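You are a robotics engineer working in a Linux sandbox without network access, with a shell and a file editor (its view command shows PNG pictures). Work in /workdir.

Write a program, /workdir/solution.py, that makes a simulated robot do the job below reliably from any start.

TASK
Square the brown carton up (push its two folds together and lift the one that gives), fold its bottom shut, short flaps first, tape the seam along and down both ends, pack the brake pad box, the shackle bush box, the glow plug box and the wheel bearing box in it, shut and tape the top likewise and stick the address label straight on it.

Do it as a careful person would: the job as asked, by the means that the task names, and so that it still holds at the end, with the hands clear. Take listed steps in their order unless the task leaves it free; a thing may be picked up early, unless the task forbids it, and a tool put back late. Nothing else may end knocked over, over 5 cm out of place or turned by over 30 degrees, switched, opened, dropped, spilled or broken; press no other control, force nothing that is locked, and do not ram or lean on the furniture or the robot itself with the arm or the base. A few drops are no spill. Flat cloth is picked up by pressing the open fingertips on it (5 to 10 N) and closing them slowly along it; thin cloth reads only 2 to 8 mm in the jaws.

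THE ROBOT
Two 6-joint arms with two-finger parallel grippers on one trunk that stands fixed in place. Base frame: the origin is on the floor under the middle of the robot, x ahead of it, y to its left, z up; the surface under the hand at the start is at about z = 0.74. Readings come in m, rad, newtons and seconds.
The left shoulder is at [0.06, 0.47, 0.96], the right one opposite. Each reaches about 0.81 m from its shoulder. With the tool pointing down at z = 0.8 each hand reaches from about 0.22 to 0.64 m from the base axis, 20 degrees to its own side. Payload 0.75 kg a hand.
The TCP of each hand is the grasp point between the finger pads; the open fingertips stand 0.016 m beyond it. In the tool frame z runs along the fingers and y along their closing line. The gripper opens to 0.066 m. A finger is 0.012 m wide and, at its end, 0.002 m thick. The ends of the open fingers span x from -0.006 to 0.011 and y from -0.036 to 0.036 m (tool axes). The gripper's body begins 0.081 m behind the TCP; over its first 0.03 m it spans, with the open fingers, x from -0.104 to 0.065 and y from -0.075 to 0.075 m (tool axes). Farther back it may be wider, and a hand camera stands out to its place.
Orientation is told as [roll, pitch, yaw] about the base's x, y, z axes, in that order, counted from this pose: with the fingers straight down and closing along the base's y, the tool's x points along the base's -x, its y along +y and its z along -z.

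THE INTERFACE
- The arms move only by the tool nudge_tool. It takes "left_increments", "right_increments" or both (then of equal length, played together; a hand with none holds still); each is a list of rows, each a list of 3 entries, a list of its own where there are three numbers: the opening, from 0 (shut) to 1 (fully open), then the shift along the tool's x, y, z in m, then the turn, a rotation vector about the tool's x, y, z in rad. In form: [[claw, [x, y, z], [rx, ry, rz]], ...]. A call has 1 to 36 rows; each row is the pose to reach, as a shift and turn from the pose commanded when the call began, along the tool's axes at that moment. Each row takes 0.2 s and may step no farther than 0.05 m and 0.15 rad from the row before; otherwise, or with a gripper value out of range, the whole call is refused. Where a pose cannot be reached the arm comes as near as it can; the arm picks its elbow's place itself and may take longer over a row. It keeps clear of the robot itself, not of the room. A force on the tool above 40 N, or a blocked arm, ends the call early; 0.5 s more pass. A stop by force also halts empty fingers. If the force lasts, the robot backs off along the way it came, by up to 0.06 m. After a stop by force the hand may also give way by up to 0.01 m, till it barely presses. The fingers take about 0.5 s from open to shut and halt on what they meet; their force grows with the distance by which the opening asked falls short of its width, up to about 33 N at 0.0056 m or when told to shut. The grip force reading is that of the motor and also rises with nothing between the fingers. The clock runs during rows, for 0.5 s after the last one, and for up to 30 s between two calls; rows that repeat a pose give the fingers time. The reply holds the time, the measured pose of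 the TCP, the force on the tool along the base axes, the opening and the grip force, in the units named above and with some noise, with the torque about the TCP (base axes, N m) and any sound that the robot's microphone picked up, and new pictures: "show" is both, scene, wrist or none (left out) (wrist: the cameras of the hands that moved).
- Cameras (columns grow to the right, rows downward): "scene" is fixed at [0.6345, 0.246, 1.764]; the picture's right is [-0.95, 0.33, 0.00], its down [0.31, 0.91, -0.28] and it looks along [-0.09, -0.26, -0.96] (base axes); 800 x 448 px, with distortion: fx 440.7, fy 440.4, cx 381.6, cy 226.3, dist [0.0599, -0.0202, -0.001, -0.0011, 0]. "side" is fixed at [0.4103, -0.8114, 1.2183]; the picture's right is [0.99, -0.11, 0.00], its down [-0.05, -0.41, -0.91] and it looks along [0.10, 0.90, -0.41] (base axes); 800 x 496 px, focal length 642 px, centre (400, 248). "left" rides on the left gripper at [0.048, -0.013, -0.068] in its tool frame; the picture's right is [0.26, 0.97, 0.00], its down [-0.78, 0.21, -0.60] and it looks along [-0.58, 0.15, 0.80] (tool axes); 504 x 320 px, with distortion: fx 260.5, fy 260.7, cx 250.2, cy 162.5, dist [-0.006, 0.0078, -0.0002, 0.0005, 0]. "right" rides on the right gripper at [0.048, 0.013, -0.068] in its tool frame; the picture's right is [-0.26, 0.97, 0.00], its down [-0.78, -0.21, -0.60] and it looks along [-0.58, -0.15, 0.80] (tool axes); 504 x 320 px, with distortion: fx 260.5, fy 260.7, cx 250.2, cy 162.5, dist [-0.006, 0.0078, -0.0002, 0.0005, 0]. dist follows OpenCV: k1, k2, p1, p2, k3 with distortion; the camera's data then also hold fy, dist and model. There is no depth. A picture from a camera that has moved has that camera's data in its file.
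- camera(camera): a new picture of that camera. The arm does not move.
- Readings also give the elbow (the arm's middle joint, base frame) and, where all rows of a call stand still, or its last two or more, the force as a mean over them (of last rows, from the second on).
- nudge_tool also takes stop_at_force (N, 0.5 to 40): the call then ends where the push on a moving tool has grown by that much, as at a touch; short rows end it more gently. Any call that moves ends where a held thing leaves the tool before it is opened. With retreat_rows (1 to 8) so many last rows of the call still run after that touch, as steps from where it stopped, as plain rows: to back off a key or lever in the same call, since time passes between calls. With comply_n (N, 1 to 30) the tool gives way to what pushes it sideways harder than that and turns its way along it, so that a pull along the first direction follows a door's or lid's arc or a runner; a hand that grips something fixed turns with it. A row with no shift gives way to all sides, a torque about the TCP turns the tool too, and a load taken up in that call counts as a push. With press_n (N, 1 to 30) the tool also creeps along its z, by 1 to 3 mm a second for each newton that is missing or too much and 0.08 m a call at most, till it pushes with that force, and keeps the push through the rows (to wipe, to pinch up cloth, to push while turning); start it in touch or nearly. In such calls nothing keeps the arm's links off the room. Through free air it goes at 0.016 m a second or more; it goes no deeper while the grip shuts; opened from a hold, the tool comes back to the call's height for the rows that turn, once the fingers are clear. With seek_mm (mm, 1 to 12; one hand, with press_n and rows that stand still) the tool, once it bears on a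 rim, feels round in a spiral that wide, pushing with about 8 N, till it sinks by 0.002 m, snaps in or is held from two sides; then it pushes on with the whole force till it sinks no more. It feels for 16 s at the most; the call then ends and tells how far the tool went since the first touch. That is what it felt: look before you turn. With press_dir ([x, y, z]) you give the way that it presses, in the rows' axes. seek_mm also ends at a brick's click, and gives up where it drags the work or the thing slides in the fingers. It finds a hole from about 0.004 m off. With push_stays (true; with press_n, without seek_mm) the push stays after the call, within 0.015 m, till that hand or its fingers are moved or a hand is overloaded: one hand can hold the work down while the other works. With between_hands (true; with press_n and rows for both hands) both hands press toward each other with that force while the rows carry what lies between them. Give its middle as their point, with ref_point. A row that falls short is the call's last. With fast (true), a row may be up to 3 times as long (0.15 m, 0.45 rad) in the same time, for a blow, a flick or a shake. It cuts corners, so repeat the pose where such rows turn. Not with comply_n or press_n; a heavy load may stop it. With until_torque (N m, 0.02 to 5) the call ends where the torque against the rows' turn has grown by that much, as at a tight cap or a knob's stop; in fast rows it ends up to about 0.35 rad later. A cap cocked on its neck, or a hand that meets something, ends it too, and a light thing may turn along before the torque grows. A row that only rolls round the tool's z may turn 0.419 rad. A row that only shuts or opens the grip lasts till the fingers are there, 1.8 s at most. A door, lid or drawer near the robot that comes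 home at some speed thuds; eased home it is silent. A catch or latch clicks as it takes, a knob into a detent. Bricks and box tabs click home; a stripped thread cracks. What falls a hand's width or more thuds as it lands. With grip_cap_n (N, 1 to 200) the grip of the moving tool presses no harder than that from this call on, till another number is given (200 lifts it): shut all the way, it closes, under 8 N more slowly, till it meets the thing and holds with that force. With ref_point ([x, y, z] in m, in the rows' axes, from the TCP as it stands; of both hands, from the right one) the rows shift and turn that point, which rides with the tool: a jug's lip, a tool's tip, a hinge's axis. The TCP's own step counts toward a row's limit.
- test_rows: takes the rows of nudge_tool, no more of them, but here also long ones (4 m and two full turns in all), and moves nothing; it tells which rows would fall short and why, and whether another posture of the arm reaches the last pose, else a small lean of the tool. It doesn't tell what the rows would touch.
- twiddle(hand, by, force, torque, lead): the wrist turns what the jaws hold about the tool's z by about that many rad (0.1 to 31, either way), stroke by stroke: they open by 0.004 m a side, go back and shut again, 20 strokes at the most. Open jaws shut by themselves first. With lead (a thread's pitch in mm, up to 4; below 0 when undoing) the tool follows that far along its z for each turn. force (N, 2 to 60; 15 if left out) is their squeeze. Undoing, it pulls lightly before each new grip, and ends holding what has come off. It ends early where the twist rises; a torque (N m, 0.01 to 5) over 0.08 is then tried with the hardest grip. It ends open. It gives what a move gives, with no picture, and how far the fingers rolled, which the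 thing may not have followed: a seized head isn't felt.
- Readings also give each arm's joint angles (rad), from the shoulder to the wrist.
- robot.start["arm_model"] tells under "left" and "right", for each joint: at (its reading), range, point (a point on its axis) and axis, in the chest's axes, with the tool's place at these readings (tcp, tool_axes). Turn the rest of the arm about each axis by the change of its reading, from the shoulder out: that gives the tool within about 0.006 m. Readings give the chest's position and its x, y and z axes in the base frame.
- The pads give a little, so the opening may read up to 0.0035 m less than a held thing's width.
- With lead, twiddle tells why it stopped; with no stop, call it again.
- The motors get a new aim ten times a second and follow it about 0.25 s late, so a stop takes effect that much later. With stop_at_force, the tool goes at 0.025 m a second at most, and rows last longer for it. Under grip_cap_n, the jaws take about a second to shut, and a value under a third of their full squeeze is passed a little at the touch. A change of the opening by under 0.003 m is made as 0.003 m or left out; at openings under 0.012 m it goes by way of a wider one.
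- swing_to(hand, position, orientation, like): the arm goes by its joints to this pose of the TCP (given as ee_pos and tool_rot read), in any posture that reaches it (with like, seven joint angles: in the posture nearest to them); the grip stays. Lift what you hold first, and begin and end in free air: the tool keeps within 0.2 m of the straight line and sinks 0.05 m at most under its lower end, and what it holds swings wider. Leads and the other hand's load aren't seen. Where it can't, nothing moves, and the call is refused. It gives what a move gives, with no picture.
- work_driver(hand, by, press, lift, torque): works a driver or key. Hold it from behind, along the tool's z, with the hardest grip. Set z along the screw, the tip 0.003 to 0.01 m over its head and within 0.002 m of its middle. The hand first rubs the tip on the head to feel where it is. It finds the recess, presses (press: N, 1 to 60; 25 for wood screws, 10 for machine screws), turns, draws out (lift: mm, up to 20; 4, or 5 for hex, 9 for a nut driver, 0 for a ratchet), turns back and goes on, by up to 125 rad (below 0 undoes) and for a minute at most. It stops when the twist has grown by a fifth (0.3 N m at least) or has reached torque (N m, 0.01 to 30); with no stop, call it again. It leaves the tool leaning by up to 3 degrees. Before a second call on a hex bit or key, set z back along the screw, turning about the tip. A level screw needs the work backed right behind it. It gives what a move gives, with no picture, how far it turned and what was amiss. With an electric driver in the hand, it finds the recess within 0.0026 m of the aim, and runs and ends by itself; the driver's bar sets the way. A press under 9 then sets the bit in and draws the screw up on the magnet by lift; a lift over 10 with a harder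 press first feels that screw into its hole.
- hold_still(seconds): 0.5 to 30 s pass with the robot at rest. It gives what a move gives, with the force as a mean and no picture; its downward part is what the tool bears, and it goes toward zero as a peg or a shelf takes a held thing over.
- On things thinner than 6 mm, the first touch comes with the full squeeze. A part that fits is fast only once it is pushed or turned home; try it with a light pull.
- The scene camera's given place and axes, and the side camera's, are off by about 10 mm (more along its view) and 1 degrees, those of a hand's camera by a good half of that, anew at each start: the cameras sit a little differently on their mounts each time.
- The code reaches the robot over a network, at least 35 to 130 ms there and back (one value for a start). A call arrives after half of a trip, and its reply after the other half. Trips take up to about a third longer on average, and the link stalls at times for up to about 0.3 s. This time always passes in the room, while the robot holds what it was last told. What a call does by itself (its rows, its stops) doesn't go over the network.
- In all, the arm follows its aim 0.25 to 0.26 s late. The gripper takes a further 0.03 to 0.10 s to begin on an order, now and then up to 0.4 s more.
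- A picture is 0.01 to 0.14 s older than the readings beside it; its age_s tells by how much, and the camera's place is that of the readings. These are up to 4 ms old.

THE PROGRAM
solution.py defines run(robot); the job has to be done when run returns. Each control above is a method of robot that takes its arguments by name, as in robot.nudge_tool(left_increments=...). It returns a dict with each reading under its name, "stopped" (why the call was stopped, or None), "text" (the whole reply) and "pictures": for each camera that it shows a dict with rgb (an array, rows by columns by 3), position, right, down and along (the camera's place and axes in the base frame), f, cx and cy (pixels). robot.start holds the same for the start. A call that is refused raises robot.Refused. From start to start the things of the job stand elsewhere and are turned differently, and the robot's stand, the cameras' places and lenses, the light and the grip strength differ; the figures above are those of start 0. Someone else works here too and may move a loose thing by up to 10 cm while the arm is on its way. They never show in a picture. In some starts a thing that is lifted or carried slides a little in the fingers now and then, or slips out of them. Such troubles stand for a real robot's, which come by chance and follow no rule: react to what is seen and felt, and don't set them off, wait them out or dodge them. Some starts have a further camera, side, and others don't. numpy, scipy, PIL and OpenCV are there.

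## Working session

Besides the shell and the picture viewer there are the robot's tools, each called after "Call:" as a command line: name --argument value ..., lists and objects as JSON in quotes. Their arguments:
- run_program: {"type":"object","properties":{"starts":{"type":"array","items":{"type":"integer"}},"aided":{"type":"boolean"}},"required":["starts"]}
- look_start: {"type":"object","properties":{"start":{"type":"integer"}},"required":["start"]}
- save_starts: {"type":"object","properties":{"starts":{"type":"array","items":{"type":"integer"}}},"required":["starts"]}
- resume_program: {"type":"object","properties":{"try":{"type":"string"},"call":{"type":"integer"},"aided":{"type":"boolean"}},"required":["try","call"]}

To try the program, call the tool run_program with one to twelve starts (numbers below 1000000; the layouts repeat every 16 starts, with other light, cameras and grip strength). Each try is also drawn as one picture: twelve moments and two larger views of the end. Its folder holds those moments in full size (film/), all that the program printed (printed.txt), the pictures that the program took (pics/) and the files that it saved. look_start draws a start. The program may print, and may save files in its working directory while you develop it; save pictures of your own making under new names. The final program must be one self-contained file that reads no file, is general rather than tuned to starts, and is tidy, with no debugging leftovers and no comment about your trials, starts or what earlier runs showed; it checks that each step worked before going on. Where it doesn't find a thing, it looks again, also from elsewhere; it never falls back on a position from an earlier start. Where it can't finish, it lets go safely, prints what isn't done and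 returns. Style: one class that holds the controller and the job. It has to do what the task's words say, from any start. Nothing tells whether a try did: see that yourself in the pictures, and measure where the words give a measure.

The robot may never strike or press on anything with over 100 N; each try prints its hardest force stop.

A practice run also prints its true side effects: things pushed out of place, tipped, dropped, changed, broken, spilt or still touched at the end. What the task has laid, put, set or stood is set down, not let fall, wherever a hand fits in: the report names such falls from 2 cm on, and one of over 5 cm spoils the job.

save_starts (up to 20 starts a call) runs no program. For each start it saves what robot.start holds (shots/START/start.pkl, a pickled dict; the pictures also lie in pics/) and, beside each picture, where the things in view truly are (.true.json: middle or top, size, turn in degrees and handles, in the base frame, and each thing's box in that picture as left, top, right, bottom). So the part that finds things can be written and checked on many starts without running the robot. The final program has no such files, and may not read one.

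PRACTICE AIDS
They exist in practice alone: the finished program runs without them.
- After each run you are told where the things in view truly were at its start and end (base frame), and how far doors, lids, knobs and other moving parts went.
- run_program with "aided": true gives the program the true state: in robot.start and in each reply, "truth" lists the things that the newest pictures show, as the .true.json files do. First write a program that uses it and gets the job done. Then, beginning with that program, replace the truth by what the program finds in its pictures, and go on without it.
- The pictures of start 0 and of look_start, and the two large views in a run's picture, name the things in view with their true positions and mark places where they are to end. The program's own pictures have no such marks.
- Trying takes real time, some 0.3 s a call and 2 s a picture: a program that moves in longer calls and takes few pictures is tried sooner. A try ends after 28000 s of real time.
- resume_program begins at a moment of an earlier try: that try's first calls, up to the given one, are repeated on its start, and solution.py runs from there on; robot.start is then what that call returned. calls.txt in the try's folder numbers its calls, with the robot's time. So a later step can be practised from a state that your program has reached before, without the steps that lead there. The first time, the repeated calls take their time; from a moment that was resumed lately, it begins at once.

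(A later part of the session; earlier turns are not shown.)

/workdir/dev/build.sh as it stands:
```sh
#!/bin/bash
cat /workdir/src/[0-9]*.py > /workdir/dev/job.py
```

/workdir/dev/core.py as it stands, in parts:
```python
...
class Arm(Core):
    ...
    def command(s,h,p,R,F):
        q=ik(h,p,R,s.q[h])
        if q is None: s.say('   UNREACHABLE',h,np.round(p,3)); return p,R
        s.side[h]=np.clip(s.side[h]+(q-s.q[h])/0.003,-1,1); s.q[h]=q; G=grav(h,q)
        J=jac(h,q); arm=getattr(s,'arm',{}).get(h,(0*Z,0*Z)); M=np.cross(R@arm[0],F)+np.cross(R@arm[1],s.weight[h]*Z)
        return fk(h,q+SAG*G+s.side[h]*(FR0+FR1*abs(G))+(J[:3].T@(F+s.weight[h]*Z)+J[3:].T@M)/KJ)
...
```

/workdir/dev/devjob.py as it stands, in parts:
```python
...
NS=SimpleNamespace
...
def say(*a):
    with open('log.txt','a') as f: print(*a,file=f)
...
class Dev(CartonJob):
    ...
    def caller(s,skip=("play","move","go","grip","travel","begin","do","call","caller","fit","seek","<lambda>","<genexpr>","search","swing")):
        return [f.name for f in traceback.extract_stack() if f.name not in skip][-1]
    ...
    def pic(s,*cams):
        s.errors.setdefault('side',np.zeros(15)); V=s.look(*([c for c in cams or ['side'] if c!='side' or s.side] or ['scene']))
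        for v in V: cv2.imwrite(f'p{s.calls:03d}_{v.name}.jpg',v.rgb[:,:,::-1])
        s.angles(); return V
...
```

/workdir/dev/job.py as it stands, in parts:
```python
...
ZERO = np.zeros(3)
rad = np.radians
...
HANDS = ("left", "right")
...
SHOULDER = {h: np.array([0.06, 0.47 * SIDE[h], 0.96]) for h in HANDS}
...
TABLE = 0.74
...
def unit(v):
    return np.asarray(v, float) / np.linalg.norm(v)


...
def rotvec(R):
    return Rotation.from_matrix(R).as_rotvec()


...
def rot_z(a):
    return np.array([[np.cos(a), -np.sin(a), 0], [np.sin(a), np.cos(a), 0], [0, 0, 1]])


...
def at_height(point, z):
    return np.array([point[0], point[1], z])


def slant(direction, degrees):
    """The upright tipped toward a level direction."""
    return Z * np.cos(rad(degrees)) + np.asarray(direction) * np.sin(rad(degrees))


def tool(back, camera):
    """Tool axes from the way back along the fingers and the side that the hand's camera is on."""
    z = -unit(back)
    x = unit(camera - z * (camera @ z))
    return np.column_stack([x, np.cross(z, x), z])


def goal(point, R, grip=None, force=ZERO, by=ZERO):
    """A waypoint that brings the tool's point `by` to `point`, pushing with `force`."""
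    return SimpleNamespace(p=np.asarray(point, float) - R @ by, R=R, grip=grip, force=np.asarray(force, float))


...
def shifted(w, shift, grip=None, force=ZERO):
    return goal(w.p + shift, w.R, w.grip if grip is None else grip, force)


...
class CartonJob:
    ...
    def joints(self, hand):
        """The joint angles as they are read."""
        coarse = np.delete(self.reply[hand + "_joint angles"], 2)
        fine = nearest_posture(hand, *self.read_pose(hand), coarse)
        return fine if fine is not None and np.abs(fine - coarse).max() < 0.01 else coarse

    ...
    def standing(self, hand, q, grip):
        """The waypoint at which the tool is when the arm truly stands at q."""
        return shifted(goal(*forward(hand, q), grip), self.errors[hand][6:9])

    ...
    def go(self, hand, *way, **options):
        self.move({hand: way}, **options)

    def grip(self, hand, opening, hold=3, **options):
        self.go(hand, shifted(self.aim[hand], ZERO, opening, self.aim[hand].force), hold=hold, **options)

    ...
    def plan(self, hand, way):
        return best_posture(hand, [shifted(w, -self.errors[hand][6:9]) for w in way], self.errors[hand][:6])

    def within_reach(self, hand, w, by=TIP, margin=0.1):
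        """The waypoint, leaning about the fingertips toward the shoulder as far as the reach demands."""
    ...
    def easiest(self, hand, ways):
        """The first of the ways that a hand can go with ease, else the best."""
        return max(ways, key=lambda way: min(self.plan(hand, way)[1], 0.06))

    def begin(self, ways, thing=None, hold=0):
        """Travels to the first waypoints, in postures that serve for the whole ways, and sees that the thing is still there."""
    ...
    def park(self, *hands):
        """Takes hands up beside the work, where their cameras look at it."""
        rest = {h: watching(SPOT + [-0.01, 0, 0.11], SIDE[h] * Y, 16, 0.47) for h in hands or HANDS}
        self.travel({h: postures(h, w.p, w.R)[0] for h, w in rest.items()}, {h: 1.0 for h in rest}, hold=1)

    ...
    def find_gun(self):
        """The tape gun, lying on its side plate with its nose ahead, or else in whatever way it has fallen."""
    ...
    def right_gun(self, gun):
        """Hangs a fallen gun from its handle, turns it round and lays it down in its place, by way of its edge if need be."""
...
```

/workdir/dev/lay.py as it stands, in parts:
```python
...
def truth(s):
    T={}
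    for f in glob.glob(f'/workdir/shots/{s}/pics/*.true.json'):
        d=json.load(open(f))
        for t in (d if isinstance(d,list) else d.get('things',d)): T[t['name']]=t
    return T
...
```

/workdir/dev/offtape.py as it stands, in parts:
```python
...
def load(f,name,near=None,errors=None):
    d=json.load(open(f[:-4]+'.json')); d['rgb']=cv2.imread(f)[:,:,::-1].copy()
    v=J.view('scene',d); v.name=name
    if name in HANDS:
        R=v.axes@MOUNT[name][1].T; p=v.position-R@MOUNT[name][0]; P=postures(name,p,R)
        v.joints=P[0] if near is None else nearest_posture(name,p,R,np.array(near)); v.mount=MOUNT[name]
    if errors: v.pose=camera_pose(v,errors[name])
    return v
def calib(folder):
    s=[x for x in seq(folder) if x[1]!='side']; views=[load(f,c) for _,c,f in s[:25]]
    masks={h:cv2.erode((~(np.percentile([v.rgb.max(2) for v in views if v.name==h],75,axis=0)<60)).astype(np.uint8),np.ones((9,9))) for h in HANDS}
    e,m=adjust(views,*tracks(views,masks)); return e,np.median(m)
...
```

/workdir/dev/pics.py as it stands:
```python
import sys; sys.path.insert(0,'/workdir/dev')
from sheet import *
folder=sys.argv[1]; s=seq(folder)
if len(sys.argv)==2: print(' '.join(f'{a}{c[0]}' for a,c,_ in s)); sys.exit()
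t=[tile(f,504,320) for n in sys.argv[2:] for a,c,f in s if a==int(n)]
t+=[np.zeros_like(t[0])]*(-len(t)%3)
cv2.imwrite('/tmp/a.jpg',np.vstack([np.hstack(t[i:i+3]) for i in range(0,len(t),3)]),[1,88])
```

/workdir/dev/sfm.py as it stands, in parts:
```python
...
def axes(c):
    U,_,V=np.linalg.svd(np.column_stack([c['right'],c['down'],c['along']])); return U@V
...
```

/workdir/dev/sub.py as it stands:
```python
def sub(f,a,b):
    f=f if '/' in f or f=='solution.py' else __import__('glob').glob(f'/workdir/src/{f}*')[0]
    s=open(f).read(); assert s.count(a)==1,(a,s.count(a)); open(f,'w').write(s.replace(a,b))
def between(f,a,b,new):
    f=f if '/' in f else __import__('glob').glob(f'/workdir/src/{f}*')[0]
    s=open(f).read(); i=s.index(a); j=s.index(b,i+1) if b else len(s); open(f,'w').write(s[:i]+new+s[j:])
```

Call:
run_program --starts '[150,151,152,153,154,155]'

```text
start 150: the program ran to its end; ended at 1073 s after 509 calls; force stops 1, the hardest at 41 N; side effects: none; picture: runs/140_start150/film.png
truly, at the start (base frame, m): brake pad box middle [0.355, 0.109, 0.759], turned -88.0 degrees; brown carton inside top [0.3, -0.09, 0.818], turned -79.0 degrees; shackle bush box middle [0.519, 0.257, 0.76], turned 124.0 degrees; glow plug box middle [0.548, 0.129, 0.752], turned 42.0 degrees; wheel bearing box middle [0.438, 0.112, 0.751], turned -83.0 degrees; address label middle [0.335, 0.249, 0.815], turned -62.0 degrees; label feeder middle [0.358, 0.261, 0.777], turned -62.0 degrees; brown carton left wall middle [0.337, -0.047, 0.748], turned to 2.0 degrees (shut 90.0, open 0.0); brown carton left bottom flap middle [0.254, -0.063, 0.748], turned to 0.0 degrees (shut 90.0, open 0.0); brown carton front bottom flap middle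 [0.256, -0.099, 0.742], turned to 0.0 degrees (shut 90.0, open 0.0); brown carton left top flap middle [0.42, -0.031, 0.748], turned to 0.0 degrees (shut 90.0, open 0.0); brown carton front top flap middle [0.431, -0.065, 0.742], turned to 0.0 degrees (shut 90.0, open 0.0); brown carton back wall middle [0.372, -0.229, 0.751], turned to 178.0 degrees (shut 90.0, open 0.0); brown carton back bottom flap middle [0.285, -0.246, 0.751], turned to 0.0 degrees (shut 90.0, open 0.0); brown carton back top flap middle [0.46, -0.212, 0.751], turned to 0.0 degrees (shut 90.0, open 0.0); brown carton right wall middle [0.379, -0.263, 0.744], turned to 2.0 degrees (shut 90.0, open 0.0)
truly, at the end (base frame, m): brown carton middle [0.369, -0.214, 0.792], turned 164.0 degrees; brake pad box middle [0.364, -0.143, 0.765], turned -105.0 degrees; brown carton inside top [0.389, -0.14, 0.748], turned 164.0 degrees; shackle bush box middle [0.417, -0.148, 0.766], turned -105.0 degrees; glow plug box middle [0.389, -0.14, 0.796], turned 75.0 degrees; wheel bearing box middle [0.386, -0.146, 0.819], turned -105.0 degrees; address label middle [0.397, -0.108, 0.845], turned -106.0 degrees; brown carton front top flap middle [0.379, -0.178, 0.843], turned to 90.2 degrees (shut 90.0, open 0.0); red tape gun middle [0.411, -0.433, 0.769], turned -4.0 degrees; label feeder middle [0.358, 0.261, 0.777], turned -62.0 degrees; brown carton back top flap middle [0.398, -0.102, 0.843], turned to 90.3 degrees (shut 90.0, open 0.0); brown carton left top flap middle [0.459, -0.16, 0.839], turned to 90.0 degrees (shut 90.0, open 0.0); brown carton right top flap middle [0.318, -0.12, 0.839], turned to 90.0 degrees (shut 90.0, open 0.0); brown carton back wall middle [0.408, -0.066, 0.792], turned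 to 91.0 degrees (shut 90.0, open 0.0); seventeen millimetre socket middle [0.267, -0.529, 0.76], turned -90.0 degrees; fifteen millimetre socket middle [0.267, -0.585, 0.76], turned -90.0 degrees
truly, parts that move: brown carton left wall turns from 90 (shut) to 0 (open) degrees: 2 at the start, 2 to 135 on the way, 89 at the end; brown carton left bottom flap turns from 90 (shut) to 0 (open) degrees: 0 at the start, 0 to 157.3 on the way, 89.7 at the end; brown carton front bottom flap turns from 90 (shut) to 0 (open) degrees: 0 at the start, 0 to 90.3 on the way, 90 at the end; brown carton left top flap turns from 90 (shut) to 0 (open) degrees: 0 at the start, -1.3 to 158.5 on the way, 90 at the end; brown carton front top flap turns from 90 (shut) to 0 (open) degrees: 0 at the start, -102.3 to 90.3 on the way, 90.2 at the end; brown carton back wall turns from 90 (shut) to 0 (open) degrees: 178 at the start, 45 to 178 on the way, 91 at the end; brown carton back bottom flap turns from 90 (shut) to 0 (open) degrees: 0 at the start, -2.8 to 90.4 on the way, 90 at the end; brown carton back top flap turns from 90 (shut) to 0 (open) degrees: 0 at the start, -103.4 to 90.3 on the way, 90.3 at the end
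pack the glow plug box: the jaws have not come down round the glow plug box
The carton is packed, taped and labelled.

start 151: the program ran to its end; ended at 1174 s after 543 calls; force stops 0; side effects: none; picture: runs/140_start151/film.png
truly, at the start (base frame, m): brown carton middle [0.496, -0.006, 0.742], turned -101.0 degrees; brake pad box middle [0.371, 0.172, 0.759], turned -77.0 degrees; brown carton inside top [0.453, 0.002, 0.818], turned -101.0 degrees; shackle bush box middle [0.588, 0.324, 0.76], turned -97.0 degrees; glow plug box middle [0.359, 0.32, 0.752], turned 81.0 degrees; wheel bearing box middle [0.529, 0.172, 0.751], turned -86.0 degrees; address label middle [0.44, 0.314, 0.815], turned -88.0 degrees; label feeder middle [0.466, 0.315, 0.777], turned -88.0 degrees; brown carton back bottom flap middle [0.381, -0.137, 0.751], turned to 0.0 degrees (shut 90.0, open 0.0); brown carton front bottom flap middle [0.409, 0.01, 0.742], turned to 0.0 degrees (shut 90.0, open 0.0); brown carton left bottom flap middle [0.419, 0.044, 0.748], turned to 0.0 degrees (shut 90.0, open 0.0); brown carton right bottom flap middle [0.379, -0.172, 0.744], turned to -0.0 degrees (shut 90.0, open 0.0); brown carton back wall middle [0.469, -0.154, 0.751], turned to 178.0 degrees (shut 90.0, open 0.0); brown carton left wall middle [0.503, 0.028, 0.748], turned to 2.0 degrees (shut 90.0, open 0.0); brown carton back top flap middle [0.556, -0.17, 0.751], turned to 0.0 degrees (shut 90.0, open 0.0); brown carton front top flap middle [0.584, -0.023, 0.742], turned to 0.0 degrees (shut 90.0, open 0.0)
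truly, at the end (base frame, m): brown carton middle [0.38, -0.213, 0.792], turned 165.0 degrees; brake pad box middle [0.374, -0.136, 0.765], turned 76.0 degrees; brown carton inside top [0.401, -0.139, 0.748], turned 165.0 degrees; shackle bush box middle [0.427, -0.146, 0.766], turned -104.0 degrees; glow plug box middle [0.403, -0.138, 0.796], turned -104.0 degrees; wheel bearing box middle [0.398, -0.141, 0.819], turned -105.0 degrees; address label middle [0.407, -0.104, 0.845], turned -106.0 degrees; brown carton front top flap middle [0.39, -0.176, 0.843], turned to 90.2 degrees (shut 90.0, open 0.0); brown carton back top flap middle [0.409, -0.101, 0.843], turned to 90.3 degrees (shut 90.0, open 0.0); seventeen millimetre socket middle [0.367, -0.479, 0.76], turned -90.0 degrees; brown carton right top flap middle [0.329, -0.118, 0.839], turned to 90.0 degrees (shut 90.0, open 0.0); fifteen millimetre socket middle [0.367, -0.535, 0.76], turned -90.0 degrees; red tape gun middle [0.509, -0.381, 0.769], turned 1.0 degrees; brown carton back wall middle [0.419, -0.064, 0.792], turned to 91.0 degrees (shut 90.0, open 0.0); brown carton left top flap middle [0.47, -0.158, 0.839], turned to 90.0 degrees (shut 90.0, open 0.0); label feeder middle [0.466, 0.315, 0.777], turned -88.0 degrees
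truly, parts that move: brown carton back bottom flap turns from 90 (shut) to 0 (open) degrees: 0 at the start, -2.1 to 90.3 on the way, 90 at the end; brown carton front bottom flap turns from 90 (shut) to 0 (open) degrees: 0 at the start, -0.1 to 90.3 on the way, 90 at the end; brown carton left bottom flap turns from 90 (shut) to 0 (open) degrees: 0 at the start, 0 to 157.2 on the way, 89.7 at the end; brown carton right bottom flap turns from 90 (shut) to 0 (open) degrees: -0 at the start, -0 to 162.6 on the way, 89.7 at the end; brown carton back wall turns from 90 (shut) to 0 (open) degrees: 178 at the start, 45 to 178 on the way, 91 at the end; brown carton left wall turns from 90 (shut) to 0 (open) degrees: 2 at the start, 2 to 135 on the way, 89 at the end; brown carton back top flap turns from 90 (shut) to 0 (open) degrees: 0 at the start, -104 to 90.3 on the way, 90.3 at the end; brown carton front top flap turns from 90 (shut) to 0 (open) degrees: 0 at the start, -103.7 to 90.3 on the way, 90.2 at the end
pack the brake pad box: a move ended early: stopped in row 5 (right hand): the held thing left the tool; the commanded pose is now the measured one
pack the shackle bush box: a move ended early: stopped in row 5 (left hand): the held thing left the tool; the commanded pose is now the measured one
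The carton is packed, taped and labelled.

start 152: the program ran to its end; ended at 1332 s after 604 calls; force stops 0; side effects: none; picture: runs/140_start152/film.png
truly, at the start (base frame, m): brake pad box middle [0.615, 0.171, 0.759], turned 21.0 degrees; brown carton inside top [0.329, -0.089, 0.818], turned -71.0 degrees; shackle bush box middle [0.407, 0.132, 0.76], turned 67.0 degrees; glow plug box middle [0.31, 0.138, 0.752], turned -104.0 degrees; wheel bearing box middle [0.501, 0.084, 0.751], turned -86.0 degrees; address label middle [0.409, 0.285, 0.815], turned -90.0 degrees; label feeder middle [0.435, 0.285, 0.777], turned -90.0 degrees; brown carton left bottom flap middle [0.279, -0.069, 0.748], turned to 0.0 degrees (shut 90.0, open 0.0); brown carton left wall middle [0.359, -0.041, 0.748], turned to 2.0 degrees (shut 90.0, open 0.0); brown carton front bottom flap middle [0.287, -0.103, 0.742], turned to 0.0 degrees (shut 90.0, open 0.0); brown carton back wall middle [0.42, -0.216, 0.751], turned to 178.0 degrees (shut 90.0, open 0.0); brown carton back bottom flap middle [0.336, -0.245, 0.751], turned to 0.0 degrees (shut 90.0, open 0.0); brown carton left top flap middle [0.44, -0.013, 0.748], turned to 0.0 degrees (shut 90.0, open 0.0); brown carton front top flap middle [0.455, -0.045, 0.742], turned to 0.0 degrees (shut 90.0, open 0.0); brown carton right bottom flap middle [0.351, -0.277, 0.744], turned to -0.0 degrees (shut 90.0, open 0.0); brown carton right wall middle [0.432, -0.249, 0.744], turned to 2.0 degrees (shut 90.0, open 0.0)
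truly, at the end (base frame, m): brown carton middle [0.37, -0.214, 0.792], turned 166.0 degrees; brake pad box middle [0.363, -0.135, 0.765], turned -103.0 degrees; brown carton inside top [0.389, -0.14, 0.748], turned 166.0 degrees; shackle bush box middle [0.414, -0.148, 0.766], turned 76.0 degrees; glow plug box middle [0.392, -0.144, 0.796], turned -105.0 degrees; wheel bearing box middle [0.389, -0.14, 0.819], turned 76.0 degrees; address label middle [0.395, -0.104, 0.845], turned -104.0 degrees; brown carton front top flap middle [0.379, -0.177, 0.843], turned to 90.2 degrees (shut 90.0, open 0.0); brown carton back top flap middle [0.398, -0.102, 0.843], turned to 90.3 degrees (shut 90.0, open 0.0); red tape gun middle [0.453, -0.424, 0.769], turned 7.0 degrees; label feeder middle [0.435, 0.285, 0.777], turned -90.0 degrees; brown carton right top flap middle [0.317, -0.121, 0.839], turned to 90.0 degrees (shut 90.0, open 0.0); brown carton left top flap middle [0.46, -0.158, 0.839], turned to 90.0 degrees (shut 90.0, open 0.0); brown carton back wall middle [0.407, -0.065, 0.792], turned to 90.2 degrees (shut 90.0, open 0.0); seventeen millimetre socket middle [0.317, -0.529, 0.76], turned -90.0 degrees; fifteen millimetre socket middle [0.317, -0.585, 0.76], turned -90.0 degrees
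truly, parts that move: brown carton left bottom flap turns from 90 (shut) to 0 (open) degrees: 0 at the start, 0 to 148.4 on the way, 89.7 at the end; brown carton left wall turns from 90 (shut) to 0 (open) degrees: 2 at the start, 2 to 135 on the way, 89.8 at the end; brown carton front bottom flap turns from 90 (shut) to 0 (open) degrees: 0 at the start, 0 to 90.3 on the way, 90 at the end; brown carton back wall turns from 90 (shut) to 0 (open) degrees: 178 at the start, 45 to 178 on the way, 90.2 at the end; brown carton back bottom flap turns from 90 (shut) to 0 (open) degrees: 0 at the start, -2.2 to 90.3 on the way, 90 at the end; brown carton left top flap turns from 90 (shut) to 0 (open) degrees: 0 at the start, -0.7 to 156.1 on the way, 90 at the end; brown carton front top flap turns from 90 (shut) to 0 (open) degrees: 0 at the start, -102.8 to 90.3 on the way, 90.2 at the end; brown carton right bottom flap turns from 90 (shut) to 0 (open) degrees: -0 at the start, -0 to 164.2 on the way, 89.7 at the end
square the carton up: the fold did not give
pack the wheel bearing box: a move ended early: stopped in row 6 (right hand): the held thing left the tool; the commanded pose is now the measured one
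tape the top: a move ended early: stopped in row 3 (right hand): the held thing left the tool; the commanded pose is now the measured one
The carton is packed, taped and labelled.

start 153: the program ran to its end; ended at 1142 s after 528 calls; force stops 0; side effects: none; picture: runs/140_start153/film.png
truly, at the start (base frame, m): brown carton middle [0.392, -0.118, 0.742], turned -92.0 degrees; brake pad box middle [0.341, 0.061, 0.759], turned 0.0 degrees; brown carton inside top [0.348, -0.117, 0.818], turned -92.0 degrees; shackle bush box middle [0.467, 0.051, 0.76], turned 166.0 degrees; glow plug box middle [0.479, 0.233, 0.752], turned 91.0 degrees; wheel bearing box middle [0.565, 0.059, 0.751], turned -85.0 degrees; address label middle [0.334, 0.188, 0.815], turned -89.0 degrees; brown carton back wall middle [0.388, -0.268, 0.751], turned to 178.0 degrees (shut 90.0, open 0.0); brown carton back bottom flap middle [0.299, -0.265, 0.751], turned to 0.0 degrees (shut 90.0, open 0.0); brown carton left wall middle [0.393, -0.083, 0.748], turned to 2.0 degrees (shut 90.0, open 0.0); brown carton front bottom flap middle [0.304, -0.116, 0.742], turned to 0.0 degrees (shut 90.0, open 0.0); brown carton left bottom flap middle [0.308, -0.081, 0.748], turned to 0.0 degrees (shut 90.0, open 0.0); brown carton right wall middle [0.387, -0.303, 0.744], turned to 2.0 degrees (shut 90.0, open 0.0); label feeder middle [0.36, 0.189, 0.777], turned -89.0 degrees; brown carton back top flap middle [0.477, -0.27, 0.751], turned to 0.0 degrees (shut 90.0, open 0.0); brown carton front top flap middle [0.481, -0.121, 0.742], turned to 0.0 degrees (shut 90.0, open 0.0)
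truly, at the end (base frame, m): brown carton middle [0.369, -0.211, 0.792], turned 167.0 degrees; brake pad box middle [0.363, -0.136, 0.765], turned -104.0 degrees; brown carton inside top [0.387, -0.136, 0.748], turned 167.0 degrees; shackle bush box middle [0.414, -0.145, 0.766], turned -104.0 degrees; glow plug box middle [0.389, -0.137, 0.796], turned -104.0 degrees; wheel bearing box middle [0.386, -0.142, 0.819], turned -106.0 degrees; address label middle [0.392, -0.103, 0.845], turned -103.0 degrees; label feeder middle [0.36, 0.189, 0.777], turned -89.0 degrees; brown carton front top flap middle [0.378, -0.174, 0.843], turned to 90.2 degrees (shut 90.0, open 0.0); brown carton back top flap middle [0.398, -0.099, 0.843], turned to 90.3 degrees (shut 90.0, open 0.0); red tape gun middle [0.455, -0.48, 0.769], turned 4.0 degrees; brown carton back wall middle [0.406, -0.062, 0.792], turned to 89.6 degrees (shut 90.0, open 0.0); brown carton right top flap middle [0.316, -0.119, 0.839], turned to 90.0 degrees (shut 90.0, open 0.0); brown carton left top flap middle [0.46, -0.153, 0.839], turned to 90.0 degrees (shut 90.0, open 0.0); seventeen millimetre socket middle [0.317, -0.579, 0.76], turned -90.0 degrees; brown carton right wall middle [0.279, -0.11, 0.792], turned to 90.4 degrees (shut 90.0, open 0.0)
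truly, parts that move: brown carton back wall turns from 90 (shut) to 0 (open) degrees: 178 at the start, 45 to 178 on the way, 89.6 at the end; brown carton back bottom flap turns from 90 (shut) to 0 (open) degrees: 0 at the start, -2.6 to 90.4 on the way, 90 at the end; brown carton left wall turns from 90 (shut) to 0 (open) degrees: 2 at the start, 2 to 135 on the way, 90.4 at the end; brown carton front bottom flap turns from 90 (shut) to 0 (open) degrees: 0 at the start, 0 to 90.4 on the way, 90 at the end; brown carton left bottom flap turns from 90 (shut) to 0 (open) degrees: 0 at the start, 0 to 156.6 on the way, 89.7 at the end; brown carton right wall turns from 90 (shut) to 0 (open) degrees: 2 at the start, 2 to 135 on the way, 90.4 at the end; brown carton back top flap turns from 90 (shut) to 0 (open) degrees: 0 at the start, -102.2 to 90.3 on the way, 90.3 at the end; brown carton front top flap turns from 90 (shut) to 0 (open) degrees: 0 at the start, -102.2 to 90.3 on the way, 90.2 at the end
square the carton up: the fold did not give
The carton is packed, taped and labelled.

start 154: the program ran to its end; ended at 1093 s after 494 calls; force stops 0; side effects: none; picture: runs/140_start154/film.png
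truly, at the start (base frame, m): brown carton middle [0.44, -0.09, 0.742], turned -68.0 degrees; brake pad box middle [0.333, 0.115, 0.759], turned 71.0 degrees; brown carton inside top [0.398, -0.107, 0.818], turned -68.0 degrees; shackle bush box middle [0.611, 0.13, 0.76], turned -37.0 degrees; glow plug box middle [0.433, 0.106, 0.752], turned -90.0 degrees; wheel bearing box middle [0.635, 0.244, 0.751], turned 97.0 degrees; address label middle [0.404, 0.26, 0.815], turned -97.0 degrees; brown carton left bottom flap middle [0.348, -0.09, 0.748], turned to 0.0 degrees (shut 90.0, open 0.0); label feeder middle [0.43, 0.256, 0.777], turned -97.0 degrees; brown carton front bottom flap middle [0.357, -0.124, 0.742], turned to 0.0 degrees (shut 90.0, open 0.0); brown carton left wall middle [0.427, -0.058, 0.748], turned to 2.0 degrees (shut 90.0, open 0.0); brown carton back bottom flap middle [0.413, -0.263, 0.751], turned to 0.0 degrees (shut 90.0, open 0.0); brown carton left top flap middle [0.505, -0.026, 0.748], turned to 0.0 degrees (shut 90.0, open 0.0); brown carton front top flap middle [0.522, -0.057, 0.742], turned to 0.0 degrees (shut 90.0, open 0.0); brown carton back wall middle [0.496, -0.229, 0.751], turned to 178.0 degrees (shut 90.0, open 0.0); brown carton right bottom flap middle [0.43, -0.294, 0.744], turned to -0.0 degrees (shut 90.0, open 0.0)
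truly, at the end (base frame, m): brown carton middle [0.377, -0.213, 0.792], turned 163.0 degrees; brake pad box middle [0.372, -0.136, 0.765], turned 75.0 degrees; brown carton inside top [0.399, -0.14, 0.748], turned 163.0 degrees; shackle bush box middle [0.425, -0.149, 0.766], turned -105.0 degrees; glow plug box middle [0.398, -0.14, 0.796], turned 75.0 degrees; wheel bearing box middle [0.396, -0.142, 0.819], turned 79.0 degrees; address label middle [0.406, -0.107, 0.845], turned -107.0 degrees; brown carton front top flap middle [0.388, -0.177, 0.843], turned to 90.0 degrees (shut 90.0, open 0.0); brown carton back top flap middle [0.406, -0.102, 0.843], turned to 90.3 degrees (shut 90.0, open 0.0); label feeder middle [0.43, 0.256, 0.777], turned -97.0 degrees; red tape gun middle [0.459, -0.44, 0.769], turned -6.0 degrees; brown carton right top flap middle [0.327, -0.117, 0.839], turned to 90.0 degrees (shut 90.0, open 0.0); brown carton left top flap middle [0.468, -0.161, 0.839], turned to 90.0 degrees (shut 90.0, open 0.0); brown carton back wall middle [0.417, -0.065, 0.792], turned to 91.7 degrees (shut 90.0, open 0.0); seventeen millimetre socket middle [0.317, -0.529, 0.76], turned -90.0 degrees; fifteen millimetre socket middle [0.317, -0.585, 0.76], turned -90.0 degrees
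truly, parts that move: brown carton left bottom flap turns from 90 (shut) to 0 (open) degrees: 0 at the start, 0 to 160.1 on the way, 89.7 at the end; brown carton front bottom flap turns from 90 (shut) to 0 (open) degrees: 0 at the start, 0 to 90.3 on the way, 90 at the end; brown carton left wall turns from 90 (shut) to 0 (open) degrees: 2 at the start, 2 to 135 on the way, 88.3 at the end; brown carton back bottom flap turns from 90 (shut) to 0 (open) degrees: 0 at the start, -2 to 90.3 on the way, 90 at the end; brown carton left top flap turns from 90 (shut) to 0 (open) degrees: 0 at the start, -1.5 to 157.4 on the way, 90 at the end; brown carton front top flap turns from 90 (shut) to 0 (open) degrees: 0 at the start, -104.1 to 90.3 on the way, 90 at the end; brown carton back wall turns from 90 (shut) to 0 (open) degrees: 178 at the start, 45 to 178 on the way, 91.7 at the end; brown carton right bottom flap turns from 90 (shut) to 0 (open) degrees: -0 at the start, -0 to 160.8 on the way, 89.7 at the end
The carton is packed, taped and labelled.

start 155: the program ran to its end; ended at 1027 s after 530 calls; force stops 0; side effects: tape gun is still touched; picture: runs/140_start155/film.png
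truly, at the start (base frame, m): brown carton middle [0.42, -0.2, 0.742], turned -121.0 degrees; brake pad box middle [0.254, 0.094, 0.759], turned 94.0 degrees; brown carton inside top [0.382, -0.177, 0.818], turned -121.0 degrees; shackle bush box middle [0.588, 0.168, 0.76], turned 123.0 degrees; glow plug box middle [0.345, 0.042, 0.752], turned 115.0 degrees; wheel bearing box middle [0.454, -0.004, 0.751], turned -84.0 degrees; address label middle [0.34, 0.179, 0.815], turned -85.0 degrees; brown carton left bottom flap middle [0.365, -0.126, 0.748], turned to 0.0 degrees (shut 90.0, open 0.0); brown carton left wall middle [0.438, -0.169, 0.748], turned to 2.0 degrees (shut 90.0, open 0.0); brown carton front bottom flap middle [0.344, -0.155, 0.742], turned to 0.0 degrees (shut 90.0, open 0.0); brown carton back bottom flap middle [0.268, -0.284, 0.751], turned to 0.0 degrees (shut 90.0, open 0.0); brown carton back wall middle [0.344, -0.329, 0.751], turned to 178.0 degrees (shut 90.0, open 0.0); brown carton left top flap middle [0.511, -0.213, 0.748], turned to 0.0 degrees (shut 90.0, open 0.0); brown carton front top flap middle [0.497, -0.245, 0.742], turned to 0.0 degrees (shut 90.0, open 0.0); label feeder middle [0.366, 0.182, 0.777], turned -85.0 degrees; brown carton back top flap middle [0.421, -0.374, 0.751], turned to 0.0 degrees (shut 90.0, open 0.0)
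truly, at the end (base frame, m): brown carton middle [0.371, -0.238, 0.792], turned 166.0 degrees; brake pad box middle [0.365, -0.158, 0.765], turned 77.0 degrees; brown carton inside top [0.389, -0.164, 0.748], turned 166.0 degrees; shackle bush box middle [0.416, -0.172, 0.766], turned 76.0 degrees; glow plug box middle [0.392, -0.161, 0.796], turned 75.0 degrees; wheel bearing box middle [0.385, -0.163, 0.819], turned -107.0 degrees; address label middle [0.34, 0.179, 0.815], turned -85.0 degrees; brown carton front top flap middle [0.377, -0.215, 0.873], turned to 38.3 degrees (shut 90.0, open 0.0); red tape gun middle [0.31, -0.494, 0.808], turned -25.0 degrees; label feeder middle [0.366, 0.182, 0.777], turned -85.0 degrees; brown carton back top flap middle [0.405, -0.113, 0.873], turned to 38.4 degrees (shut 90.0, open 0.0); brown carton left top flap middle [0.463, -0.18, 0.839], turned to 90.2 degrees (shut 90.0, open 0.0); brown carton right top flap middle [0.319, -0.148, 0.841], turned to 87.5 degrees (shut 90.0, open 0.0); brown carton back wall middle [0.411, -0.09, 0.792], turned to 88.7 degrees (shut 90.0, open 0.0); brown carton left wall middle [0.5, -0.19, 0.792], turned to 91.3 degrees (shut 90.0, open 0.0); brown carton front bottom flap middle [0.38, -0.201, 0.742], turned to 90.0 degrees (shut 90.0, open 0.0)
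truly, parts that move: brown carton left bottom flap turns from 90 (shut) to 0 (open) degrees: 0 at the start, 0 to 158.6 on the way, 89.7 at the end; brown carton left wall turns from 90 (shut) to 0 (open) degrees: 2 at the start, 2 to 135 on the way, 91.3 at the end; brown carton front bottom flap turns from 90 (shut) to 0 (open) degrees: 0 at the start, -0.1 to 90.3 on the way, 90 at the end; brown carton back bottom flap turns from 90 (shut) to 0 (open) degrees: 0 at the start, -2.3 to 90.3 on the way, 90 at the end; brown carton back wall turns from 90 (shut) to 0 (open) degrees: 178 at the start, 45 to 178 on the way, 88.7 at the end; brown carton left top flap turns from 90 (shut) to 0 (open) degrees: 0 at the start, -1.5 to 161.5 on the way, 90.2 at the end; brown carton front top flap turns from 90 (shut) to 0 (open) degrees: 0 at the start, -102.2 to 89.3 on the way, 38.3 at the end; brown carton back top flap turns from 90 (shut) to 0 (open) degrees: 0 at the start, -105.3 to 90.3 on the way, 38.4 at the end
tape the top: a move ended early: stopped in row 1 (right hand): the held thing left the tool; the commanded pose is now the measured one
tape the top: a move ended early: stopped in row 14 (right hand): the held thing left the tool; the commanded pose is now the measured one
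tape the top: a move ended early: out of reach
tape the top: a move ended early: out of reach
Not done: tape the top, stick the label on
```

```bash
cd /workdir; sed -n 395,530p runs/140_start155/calls.txt | grep -v camera | cut -c1-160 | awk '{printf "%s | ", $0} END {print ""}'; python3 dev/pics.py runs/140_start155 | tail -c 2500; ls runs/140_start155
```

```text
395 811.2 s nudge_tool | 396 812.7 s nudge_tool | 397 814.1 s nudge_tool | 398 816.3 s nudge_tool | 399 818.1 s nudge_tool | 400 818.8 s swing_to | 401 820.8 s nudge_tool | 404 823.4 s nudge_tool | 405 826.1 s nudge_tool | 406 827.1 s nudge_tool | 407 828.7 s nudge_tool | 408 829.5 s nudge_tool | 409 831.2 s nudge_tool | 410 832.0 s swing_to | 411 832.7 s swing_to | 412 835.9 s nudge_tool | 416 843.0 s nudge_tool | 417 844.4 s nudge_tool | 421 847.0 s nudge_tool | 422 851.0 s nudge_tool | 423 852.7 s nudge_tool | 424 858.1 s nudge_tool | 425 859.9 s nudge_tool | 429 862.9 s nudge_tool | 433 870.1 s nudge_tool | 434 874.2 s nudge_tool | 437 876.9 s nudge_tool | 438 880.0 s nudge_tool | 439 883.8 s nudge_tool | 440 884.9 s nudge_tool | 441 886.7 s nudge_tool | 442 887.2 s nudge_tool | 443 888.5 s nudge_tool | 444 889.9 s nudge_tool | 445 891.2 s nudge_tool | 446 892.6 s nudge_tool | 447 893.4 s swing_to | 448 894.1 s swing_to | 449 900.1 s nudge_tool | 450 904.2 s nudge_tool | 454 907.4 s nudge_tool | 458 910.2 s nudge_tool | 461 913.1 s nudge_tool | 462 915.2 s nudge_tool | 465 917.5 s nudge_tool | 466 928.1 s nudge_tool | 469 931.1 s nudge_tool | 470 934.7 s nudge_tool | 471 941.5 s nudge_tool | 472 942.6 s nudge_tool | 473 946.4 s nudge_tool | 474 947.7 s nudge_tool | 475 949.1 s nudge_tool | 476 950.4 s nudge_tool | 477 951.8 s nudge_tool | 478 952.6 s swing_to | 479 953.3 s swing_to | 480 954.9 s nudge_tool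 | 484 958.1 s nudge_tool | 488 960.9 s nudge_tool | 491 963.8 s nudge_tool | 492 965.9 s nudge_tool | 495 968.2 s nudge_tool | 496 979.7 s nudge_tool | 499 981.8 s nudge_tool | 500 982.5 s swing_to | 501 983.9 s nudge_tool | 502 985.2 s nudge_tool | 503 986.8 s nudge_tool | 504 988.7 s nudge_tool | 505 991.9 s nudge_tool | 509 995.3 s nudge_tool | 513 998.1 s nudge_tool | 516 1000.9 s nudge_tool | 517 1003.1 s nudge_tool | 520 1005.4 s nudge_tool | 521 1015.1 s nudge_tool | 524 1017.4 s nudge_tool | 525 1018.2 s swing_to | 526 1019.5 s nudge_tool | 527 1020.9 s nudge_tool | 528 1022.5 s nudge_tool | 529 1024.4 s nudge_tool | 530 1027.4 s nudge_tool | 
0l 0r 0s 0s 5l 6r 8l 9r 12l 13r 15l 16r 18l 19r 24l 25r 28l 29r 33l 34r 37l 38r 40l 41r 45l 46r 49l 50r 51s 53l 54r 55s 59l 60r 61s 88l 89r 90s 92r 93s 101l 102r 103s 106l 107r 108s 115l 116r 117s 140l 141r 142s 144l 145r 146s 148l 149r 150s 153r 154s 162l 163r 164s 167l 168r 169s 175l 176r 177s 179l 180r 181s 183l 184r 185s 188l 189r 190s 196l 197r 198s 201l 202r 203s 210l 212r 213s 215l 216r 217s 220r 221s 232l 234l 273l 274r 275s 277l 278r 279s 281l 282r 283s 286l 287r 288s 304l 305r 306s 309l 310r 311s 317l 318r 319s 321r 322s 327l 328r 329s 333r 345l 346r 347s 351l 365r 375l 376r 377s 381r 393l 394r 395s 398r 408l 409r 410s 413r 414s 420l 421r 422s 424r 425s 434r 435s 445l 446r 447s 450l 451r 452s 458l 459r 460s 462l 463r 464s 467r 468s 483l 484r 485s 487l 488r 489s 491r 492s 495r 496s 499r 500s 513l 514r 515s 517l 518r 519s 521r 522s 525r 526s 529r 530s 538l 539r 540s 542l 543r 544s 546r 547s 550r 551s 554r 555s
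calls.txt
film
film.png
pics
printed.txt
solution.py
```

View /workdir/runs/140_start155/film.png

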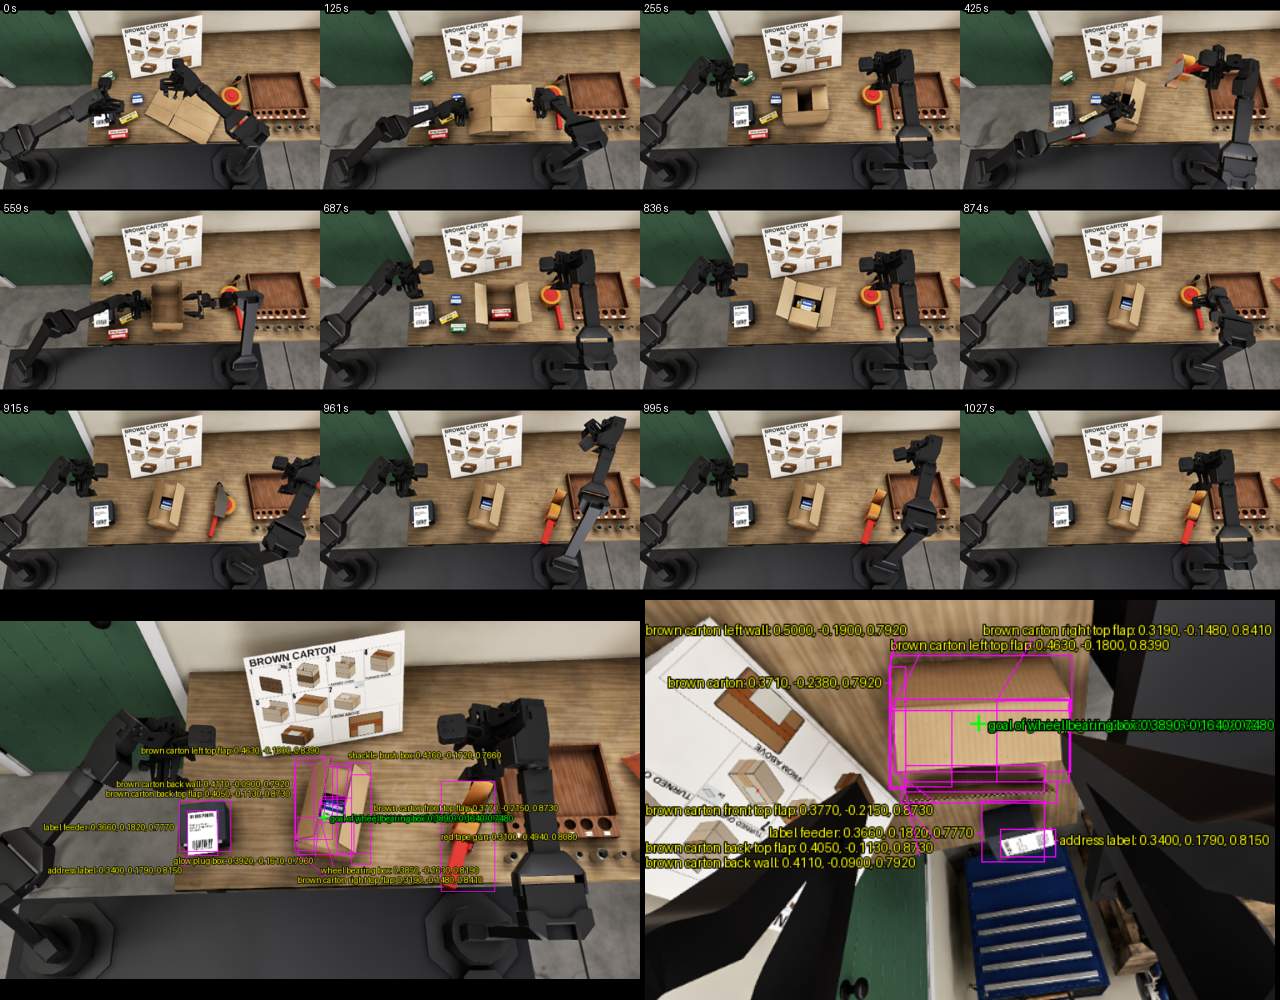

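```bash
cd /workdir; python3 dev/pics.py runs/140_start155 484 485 499 500 514 515 525 526 529; cat dev/offtape.py | head -40; cat dev/sol_drop.py
```

```text
"""rebuilds calibration and the tape check's views from an unaided run's pictures"""
import sys,pickle,json,os; sys.path.insert(0,'/workdir/dev')
from job import *
from sheet import seq,groups
st=pickle.load(open('/workdir/shots/0/start.pkl','rb'))
J=CartonJob(SimpleNamespace(start=st)); MOUNT={h:J.view(h,st['pictures'][h]).mount for h in HANDS}
def load(f,name,near=None,errors=None):
    d=json.load(open(f[:-4]+'.json')); d['rgb']=cv2.imread(f)[:,:,::-1].copy()
    v=J.view('scene',d); v.name=name
    if name in HANDS:
        R=v.axes@MOUNT[name][1].T; p=v.position-R@MOUNT[name][0]; P=postures(name,p,R)
        v.joints=P[0] if near is None else nearest_posture(name,p,R,np.array(near)); v.mount=MOUNT[name]
    if errors: v.pose=camera_pose(v,errors[name])
    return v
def calib(folder):
    s=[x for x in seq(folder) if x[1]!='side']; views=[load(f,c) for _,c,f in s[:25]]
    masks={h:cv2.erode((~(np.percentile([v.rgb.max(2) for v in views if v.name==h],75,axis=0)<60)).astype(np.uint8),np.ones((9,9))) for h in HANDS}
    e,m=adjust(views,*tracks(views,masks)); return e,np.median(m)
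if __name__=='__main__':
    for folder in sys.argv[1:]:
        e,m=calib(folder); out=[]; s=seq(folder)
        for grp in groups(folder)[0]:
            V=[load(f,c,None,e) for _,c,f in grp[:6]]
            F=[fit(V[:3],partial(standing_carton,rim=r),np.r_[0.39,-0.135,SKEW,rad([90,15,50,15,50])],np.r_[0.04,0.04,0.2,0.14,rad([80,65,80,65])],1500) for r in (RIM,UPTURNED)]
            k=int(np.argmax([tape_contrast(V[:3],at_height(f.row,r)+np.outer(np.linspace(-0.08,0.08,5),rot_z(f.row[2])@X),Z,rot_z(f.row[2])@Y).mean()+f.quality*(1 if i else 1)-abs(np.degrees(f.row[4::2])-90).max()/30 for i,(f,r) in enumerate(zip(F,(RIM,UPTURNED)))]))
            out.append(dict(pic=grp[0][0],views=V,row=F[k].row,rim=(RIM,UPTURNED)[k],q=F[k].quality))
            print(folder,'%.2f'%m,grp[0][0],out[-1]['rim'],F[k].row[:2].round(3),np.degrees(F[k].row[2:]).round(),'%.2f'%F[k].quality,flush=True)
        pickle.dump(out,open('/tmp/tape_'+os.path.basename(folder)+'.pkl','wb'))
import sys; sys.path.insert(0,'/workdir/dev')
from devjob import *
SHARES=[(-20,0.0),(25,0.0),(15,0.12)]
class D(Dev):
    def peek(s):
        if s.caller(('caller','peek','do')) in s.peeking:
            s.pic('side'); t=s.truth.get('red tape gun')
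            if t: say('      gun',t['centre'],t['handles'][0],t['yaw'],t['tilt'])
def run(robot):
    j=D(robot); j.restore('130_start93',431); j.peeking=('right_gun',)
    j.gun_rest.handle=at_height(j.gun_rest.centre,TABLE+0.029)
    try:
        gun=j.find_gun()
        for share in SHARES:
            j.quiet=True; j.take_gun(gun); j.seat_gun(SEAT)
            lean,h=share; way=[j.gun_goal(j.carton,0.085,0.05,15,aside=-0.24),j.gun_goal(j.carton,0.06+lean/400,-0.09+h,lean,aside=-0.24)]
            j.begin({'right':way}); j.go('right',*way)
            j.load['right']=None
            with suppress(RuntimeError): j.grip('right',0.38)
            j.withdraw(); j.pic('side'); j.quiet=False
            gun=j.find_gun()
            if gun.axes[2, 2] < 0.97 or abs(gun.yaw) > rad(30):
                j.right_gun(gun); gun=j.find_gun(); j.pic('side')
    except Exception as e: say('CRASHED',traceback.format_exc())
```

View /tmp/a.jpg

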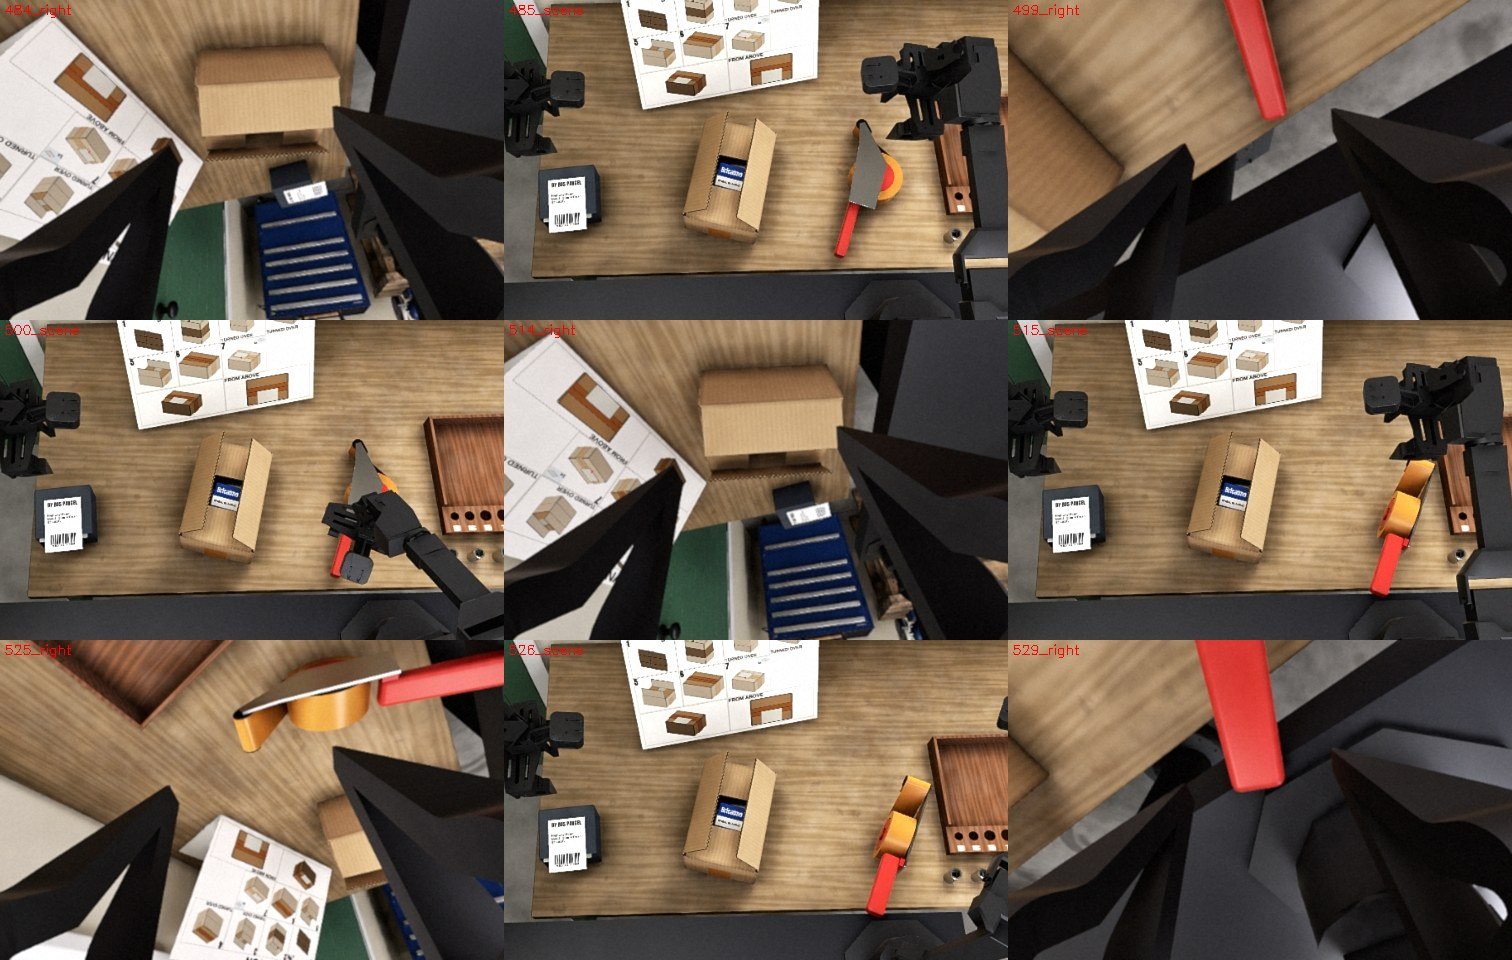

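```bash
cd /workdir; python3 - <<'P'
import sys; sys.path.insert(0,'/workdir/dev')
from sub import sub,between
between('64','    def ready_gun(self):','    def seat_gun','''    def fetch_gun(self, gun, shift):
        """Slides a fallen gun over the table by the neck of its handle."""
        def held(side, twist, move, grip):
            R = tool(slant(shift / np.abs(shift).max() * (shift @ outward > 0), 8), rot_z(gun.yaw + side + rad(twist)) @ X)
            return self.within_reach("right", goal(gun.handle + 0.03 * gun.axes[:, 0] + move, R, grip, by=0.007 * Z), ZERO)

        outward = gun.handle - SHOULDER["right"]
        stages = (0.12 * Z, 0.9), (ZERO, 0.9), (ZERO, 0), (shift / 2, 0), (shift, 0), (shift, 0.9), (shift + 0.12 * Z, 0.9)
        way = self.easiest("right", [[held(side, twist, *stage) for stage in stages] for twist, side in product((0, 14, -14), (0, np.pi))])
        self.begin({"right": way}, gun)
        self.go("right", *way[:2], step=0.015, hold=1)
        self.grip("right", 0, hold=5, grip_cap_n=13)
        self.peek()
        self.go("right", *way[3:5], step=0.012, hold=1)
        self.peek()
        self.grip("right", 0.9, grip_cap_n=200)
        self.go("right", way[-1], step=0.02)

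    def ready_gun(self):
        """The gun, lying as the hand has to take it."""
        for _ in range(5):
            gun = self.find_gun()
            outward = at_height(gun.handle - SHOULDER["right"], 0)
            distance = np.linalg.norm(outward)
            if not 0.235 < distance < 0.55:
                self.fetch_gun(gun, (np.clip(distance, 0.29, 0.47) - distance) * unit(outward))
            elif gun.axes[2, 2] < 0.97 or abs(gun.yaw) > rad(30):
                self.right_gun(gun)
            else:
                return gun
        raise RuntimeError("the tape gun does not lie ready")

''')
sub('90','for self.attempt in range(4):','for self.attempt in range(6):')
sub('60','(10, 14, 7, 12)[self.attempt]','(10, 14, 7, 12)[self.attempt % 4]')
P
bash dev/build.sh; cat > /tmp/c.py <<'P'
import sys,pickle; sys.path.insert(0,'/workdir/dev')
from offtape import *
e,m=calib('/workdir/runs/140_start155'); print(m); pickle.dump(e,open('/workdir/dev/e155.pkl','wb'))
P
time python3 /tmp/c.py
cat > solution.py <<'P'
import sys; sys.path.insert(0,'/workdir/dev')
from devjob import *
class D(Dev):
    def peek(s):
        if s.caller(('caller','peek','do')) in s.peeking:
            s.pic('side'); t=s.truth.get('red tape gun')
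            if t: say('      gun',t['centre'],t['handles'][0],t['yaw'],t['tilt'])
def run(robot):
    j=D(robot); j.peeking=('right_gun','fetch_gun')
    try:
        j.errors=pickle.load(open('/workdir/dev/e155.pkl','rb'))
        for h in HANDS: j.posture[h]=j.joints(h)+j.errors[h][:6]; j.aim[h]=j.standing(h,j.posture[h],1.0); j.adrift.add(h)
        j.park()
        j.spot=np.array([0.385,-0.155,TABLE]); j.gun_rest=NS(centre=np.array([0.32,-0.55,TABLE]),handle=np.array([0.32,-0.55,TABLE+0.029]),yaw=rad(2),axes=rot_z(rad(2)))
        # probe of the self-collision limit
        for cam in (-25,155,-65,115,90):
            o=[]
            for r in (0.14,0.17,0.2,0.23,0.26):
                w=goal([0.06+r,-0.46,0.77],tool(Z,rot_z(rad(cam))@X),0.9); b=j.command['right']; up=shifted(w,0.12*Z)
                rows=[[0.9,(b.R.T@(x.p-b.p)).tolist(),rotvec(b.R.T@x.R).tolist()] for x in (up,w)]
                try: t=robot.test_rows(right_increments=rows)['text']
                except Exception as e: t=str(e)
                say('probe',cam,r,'ease %.2f'%j.plan('right',[up,w])[1],t[:330].replace('\n',' '))
        j.ready_gun()
    except Exception as e: say('CRASHED',traceback.format_exc())
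P
```

```text
0.36545272651184924
real	0m6.560s
user	0m11.981s
sys	0m0.316s
```

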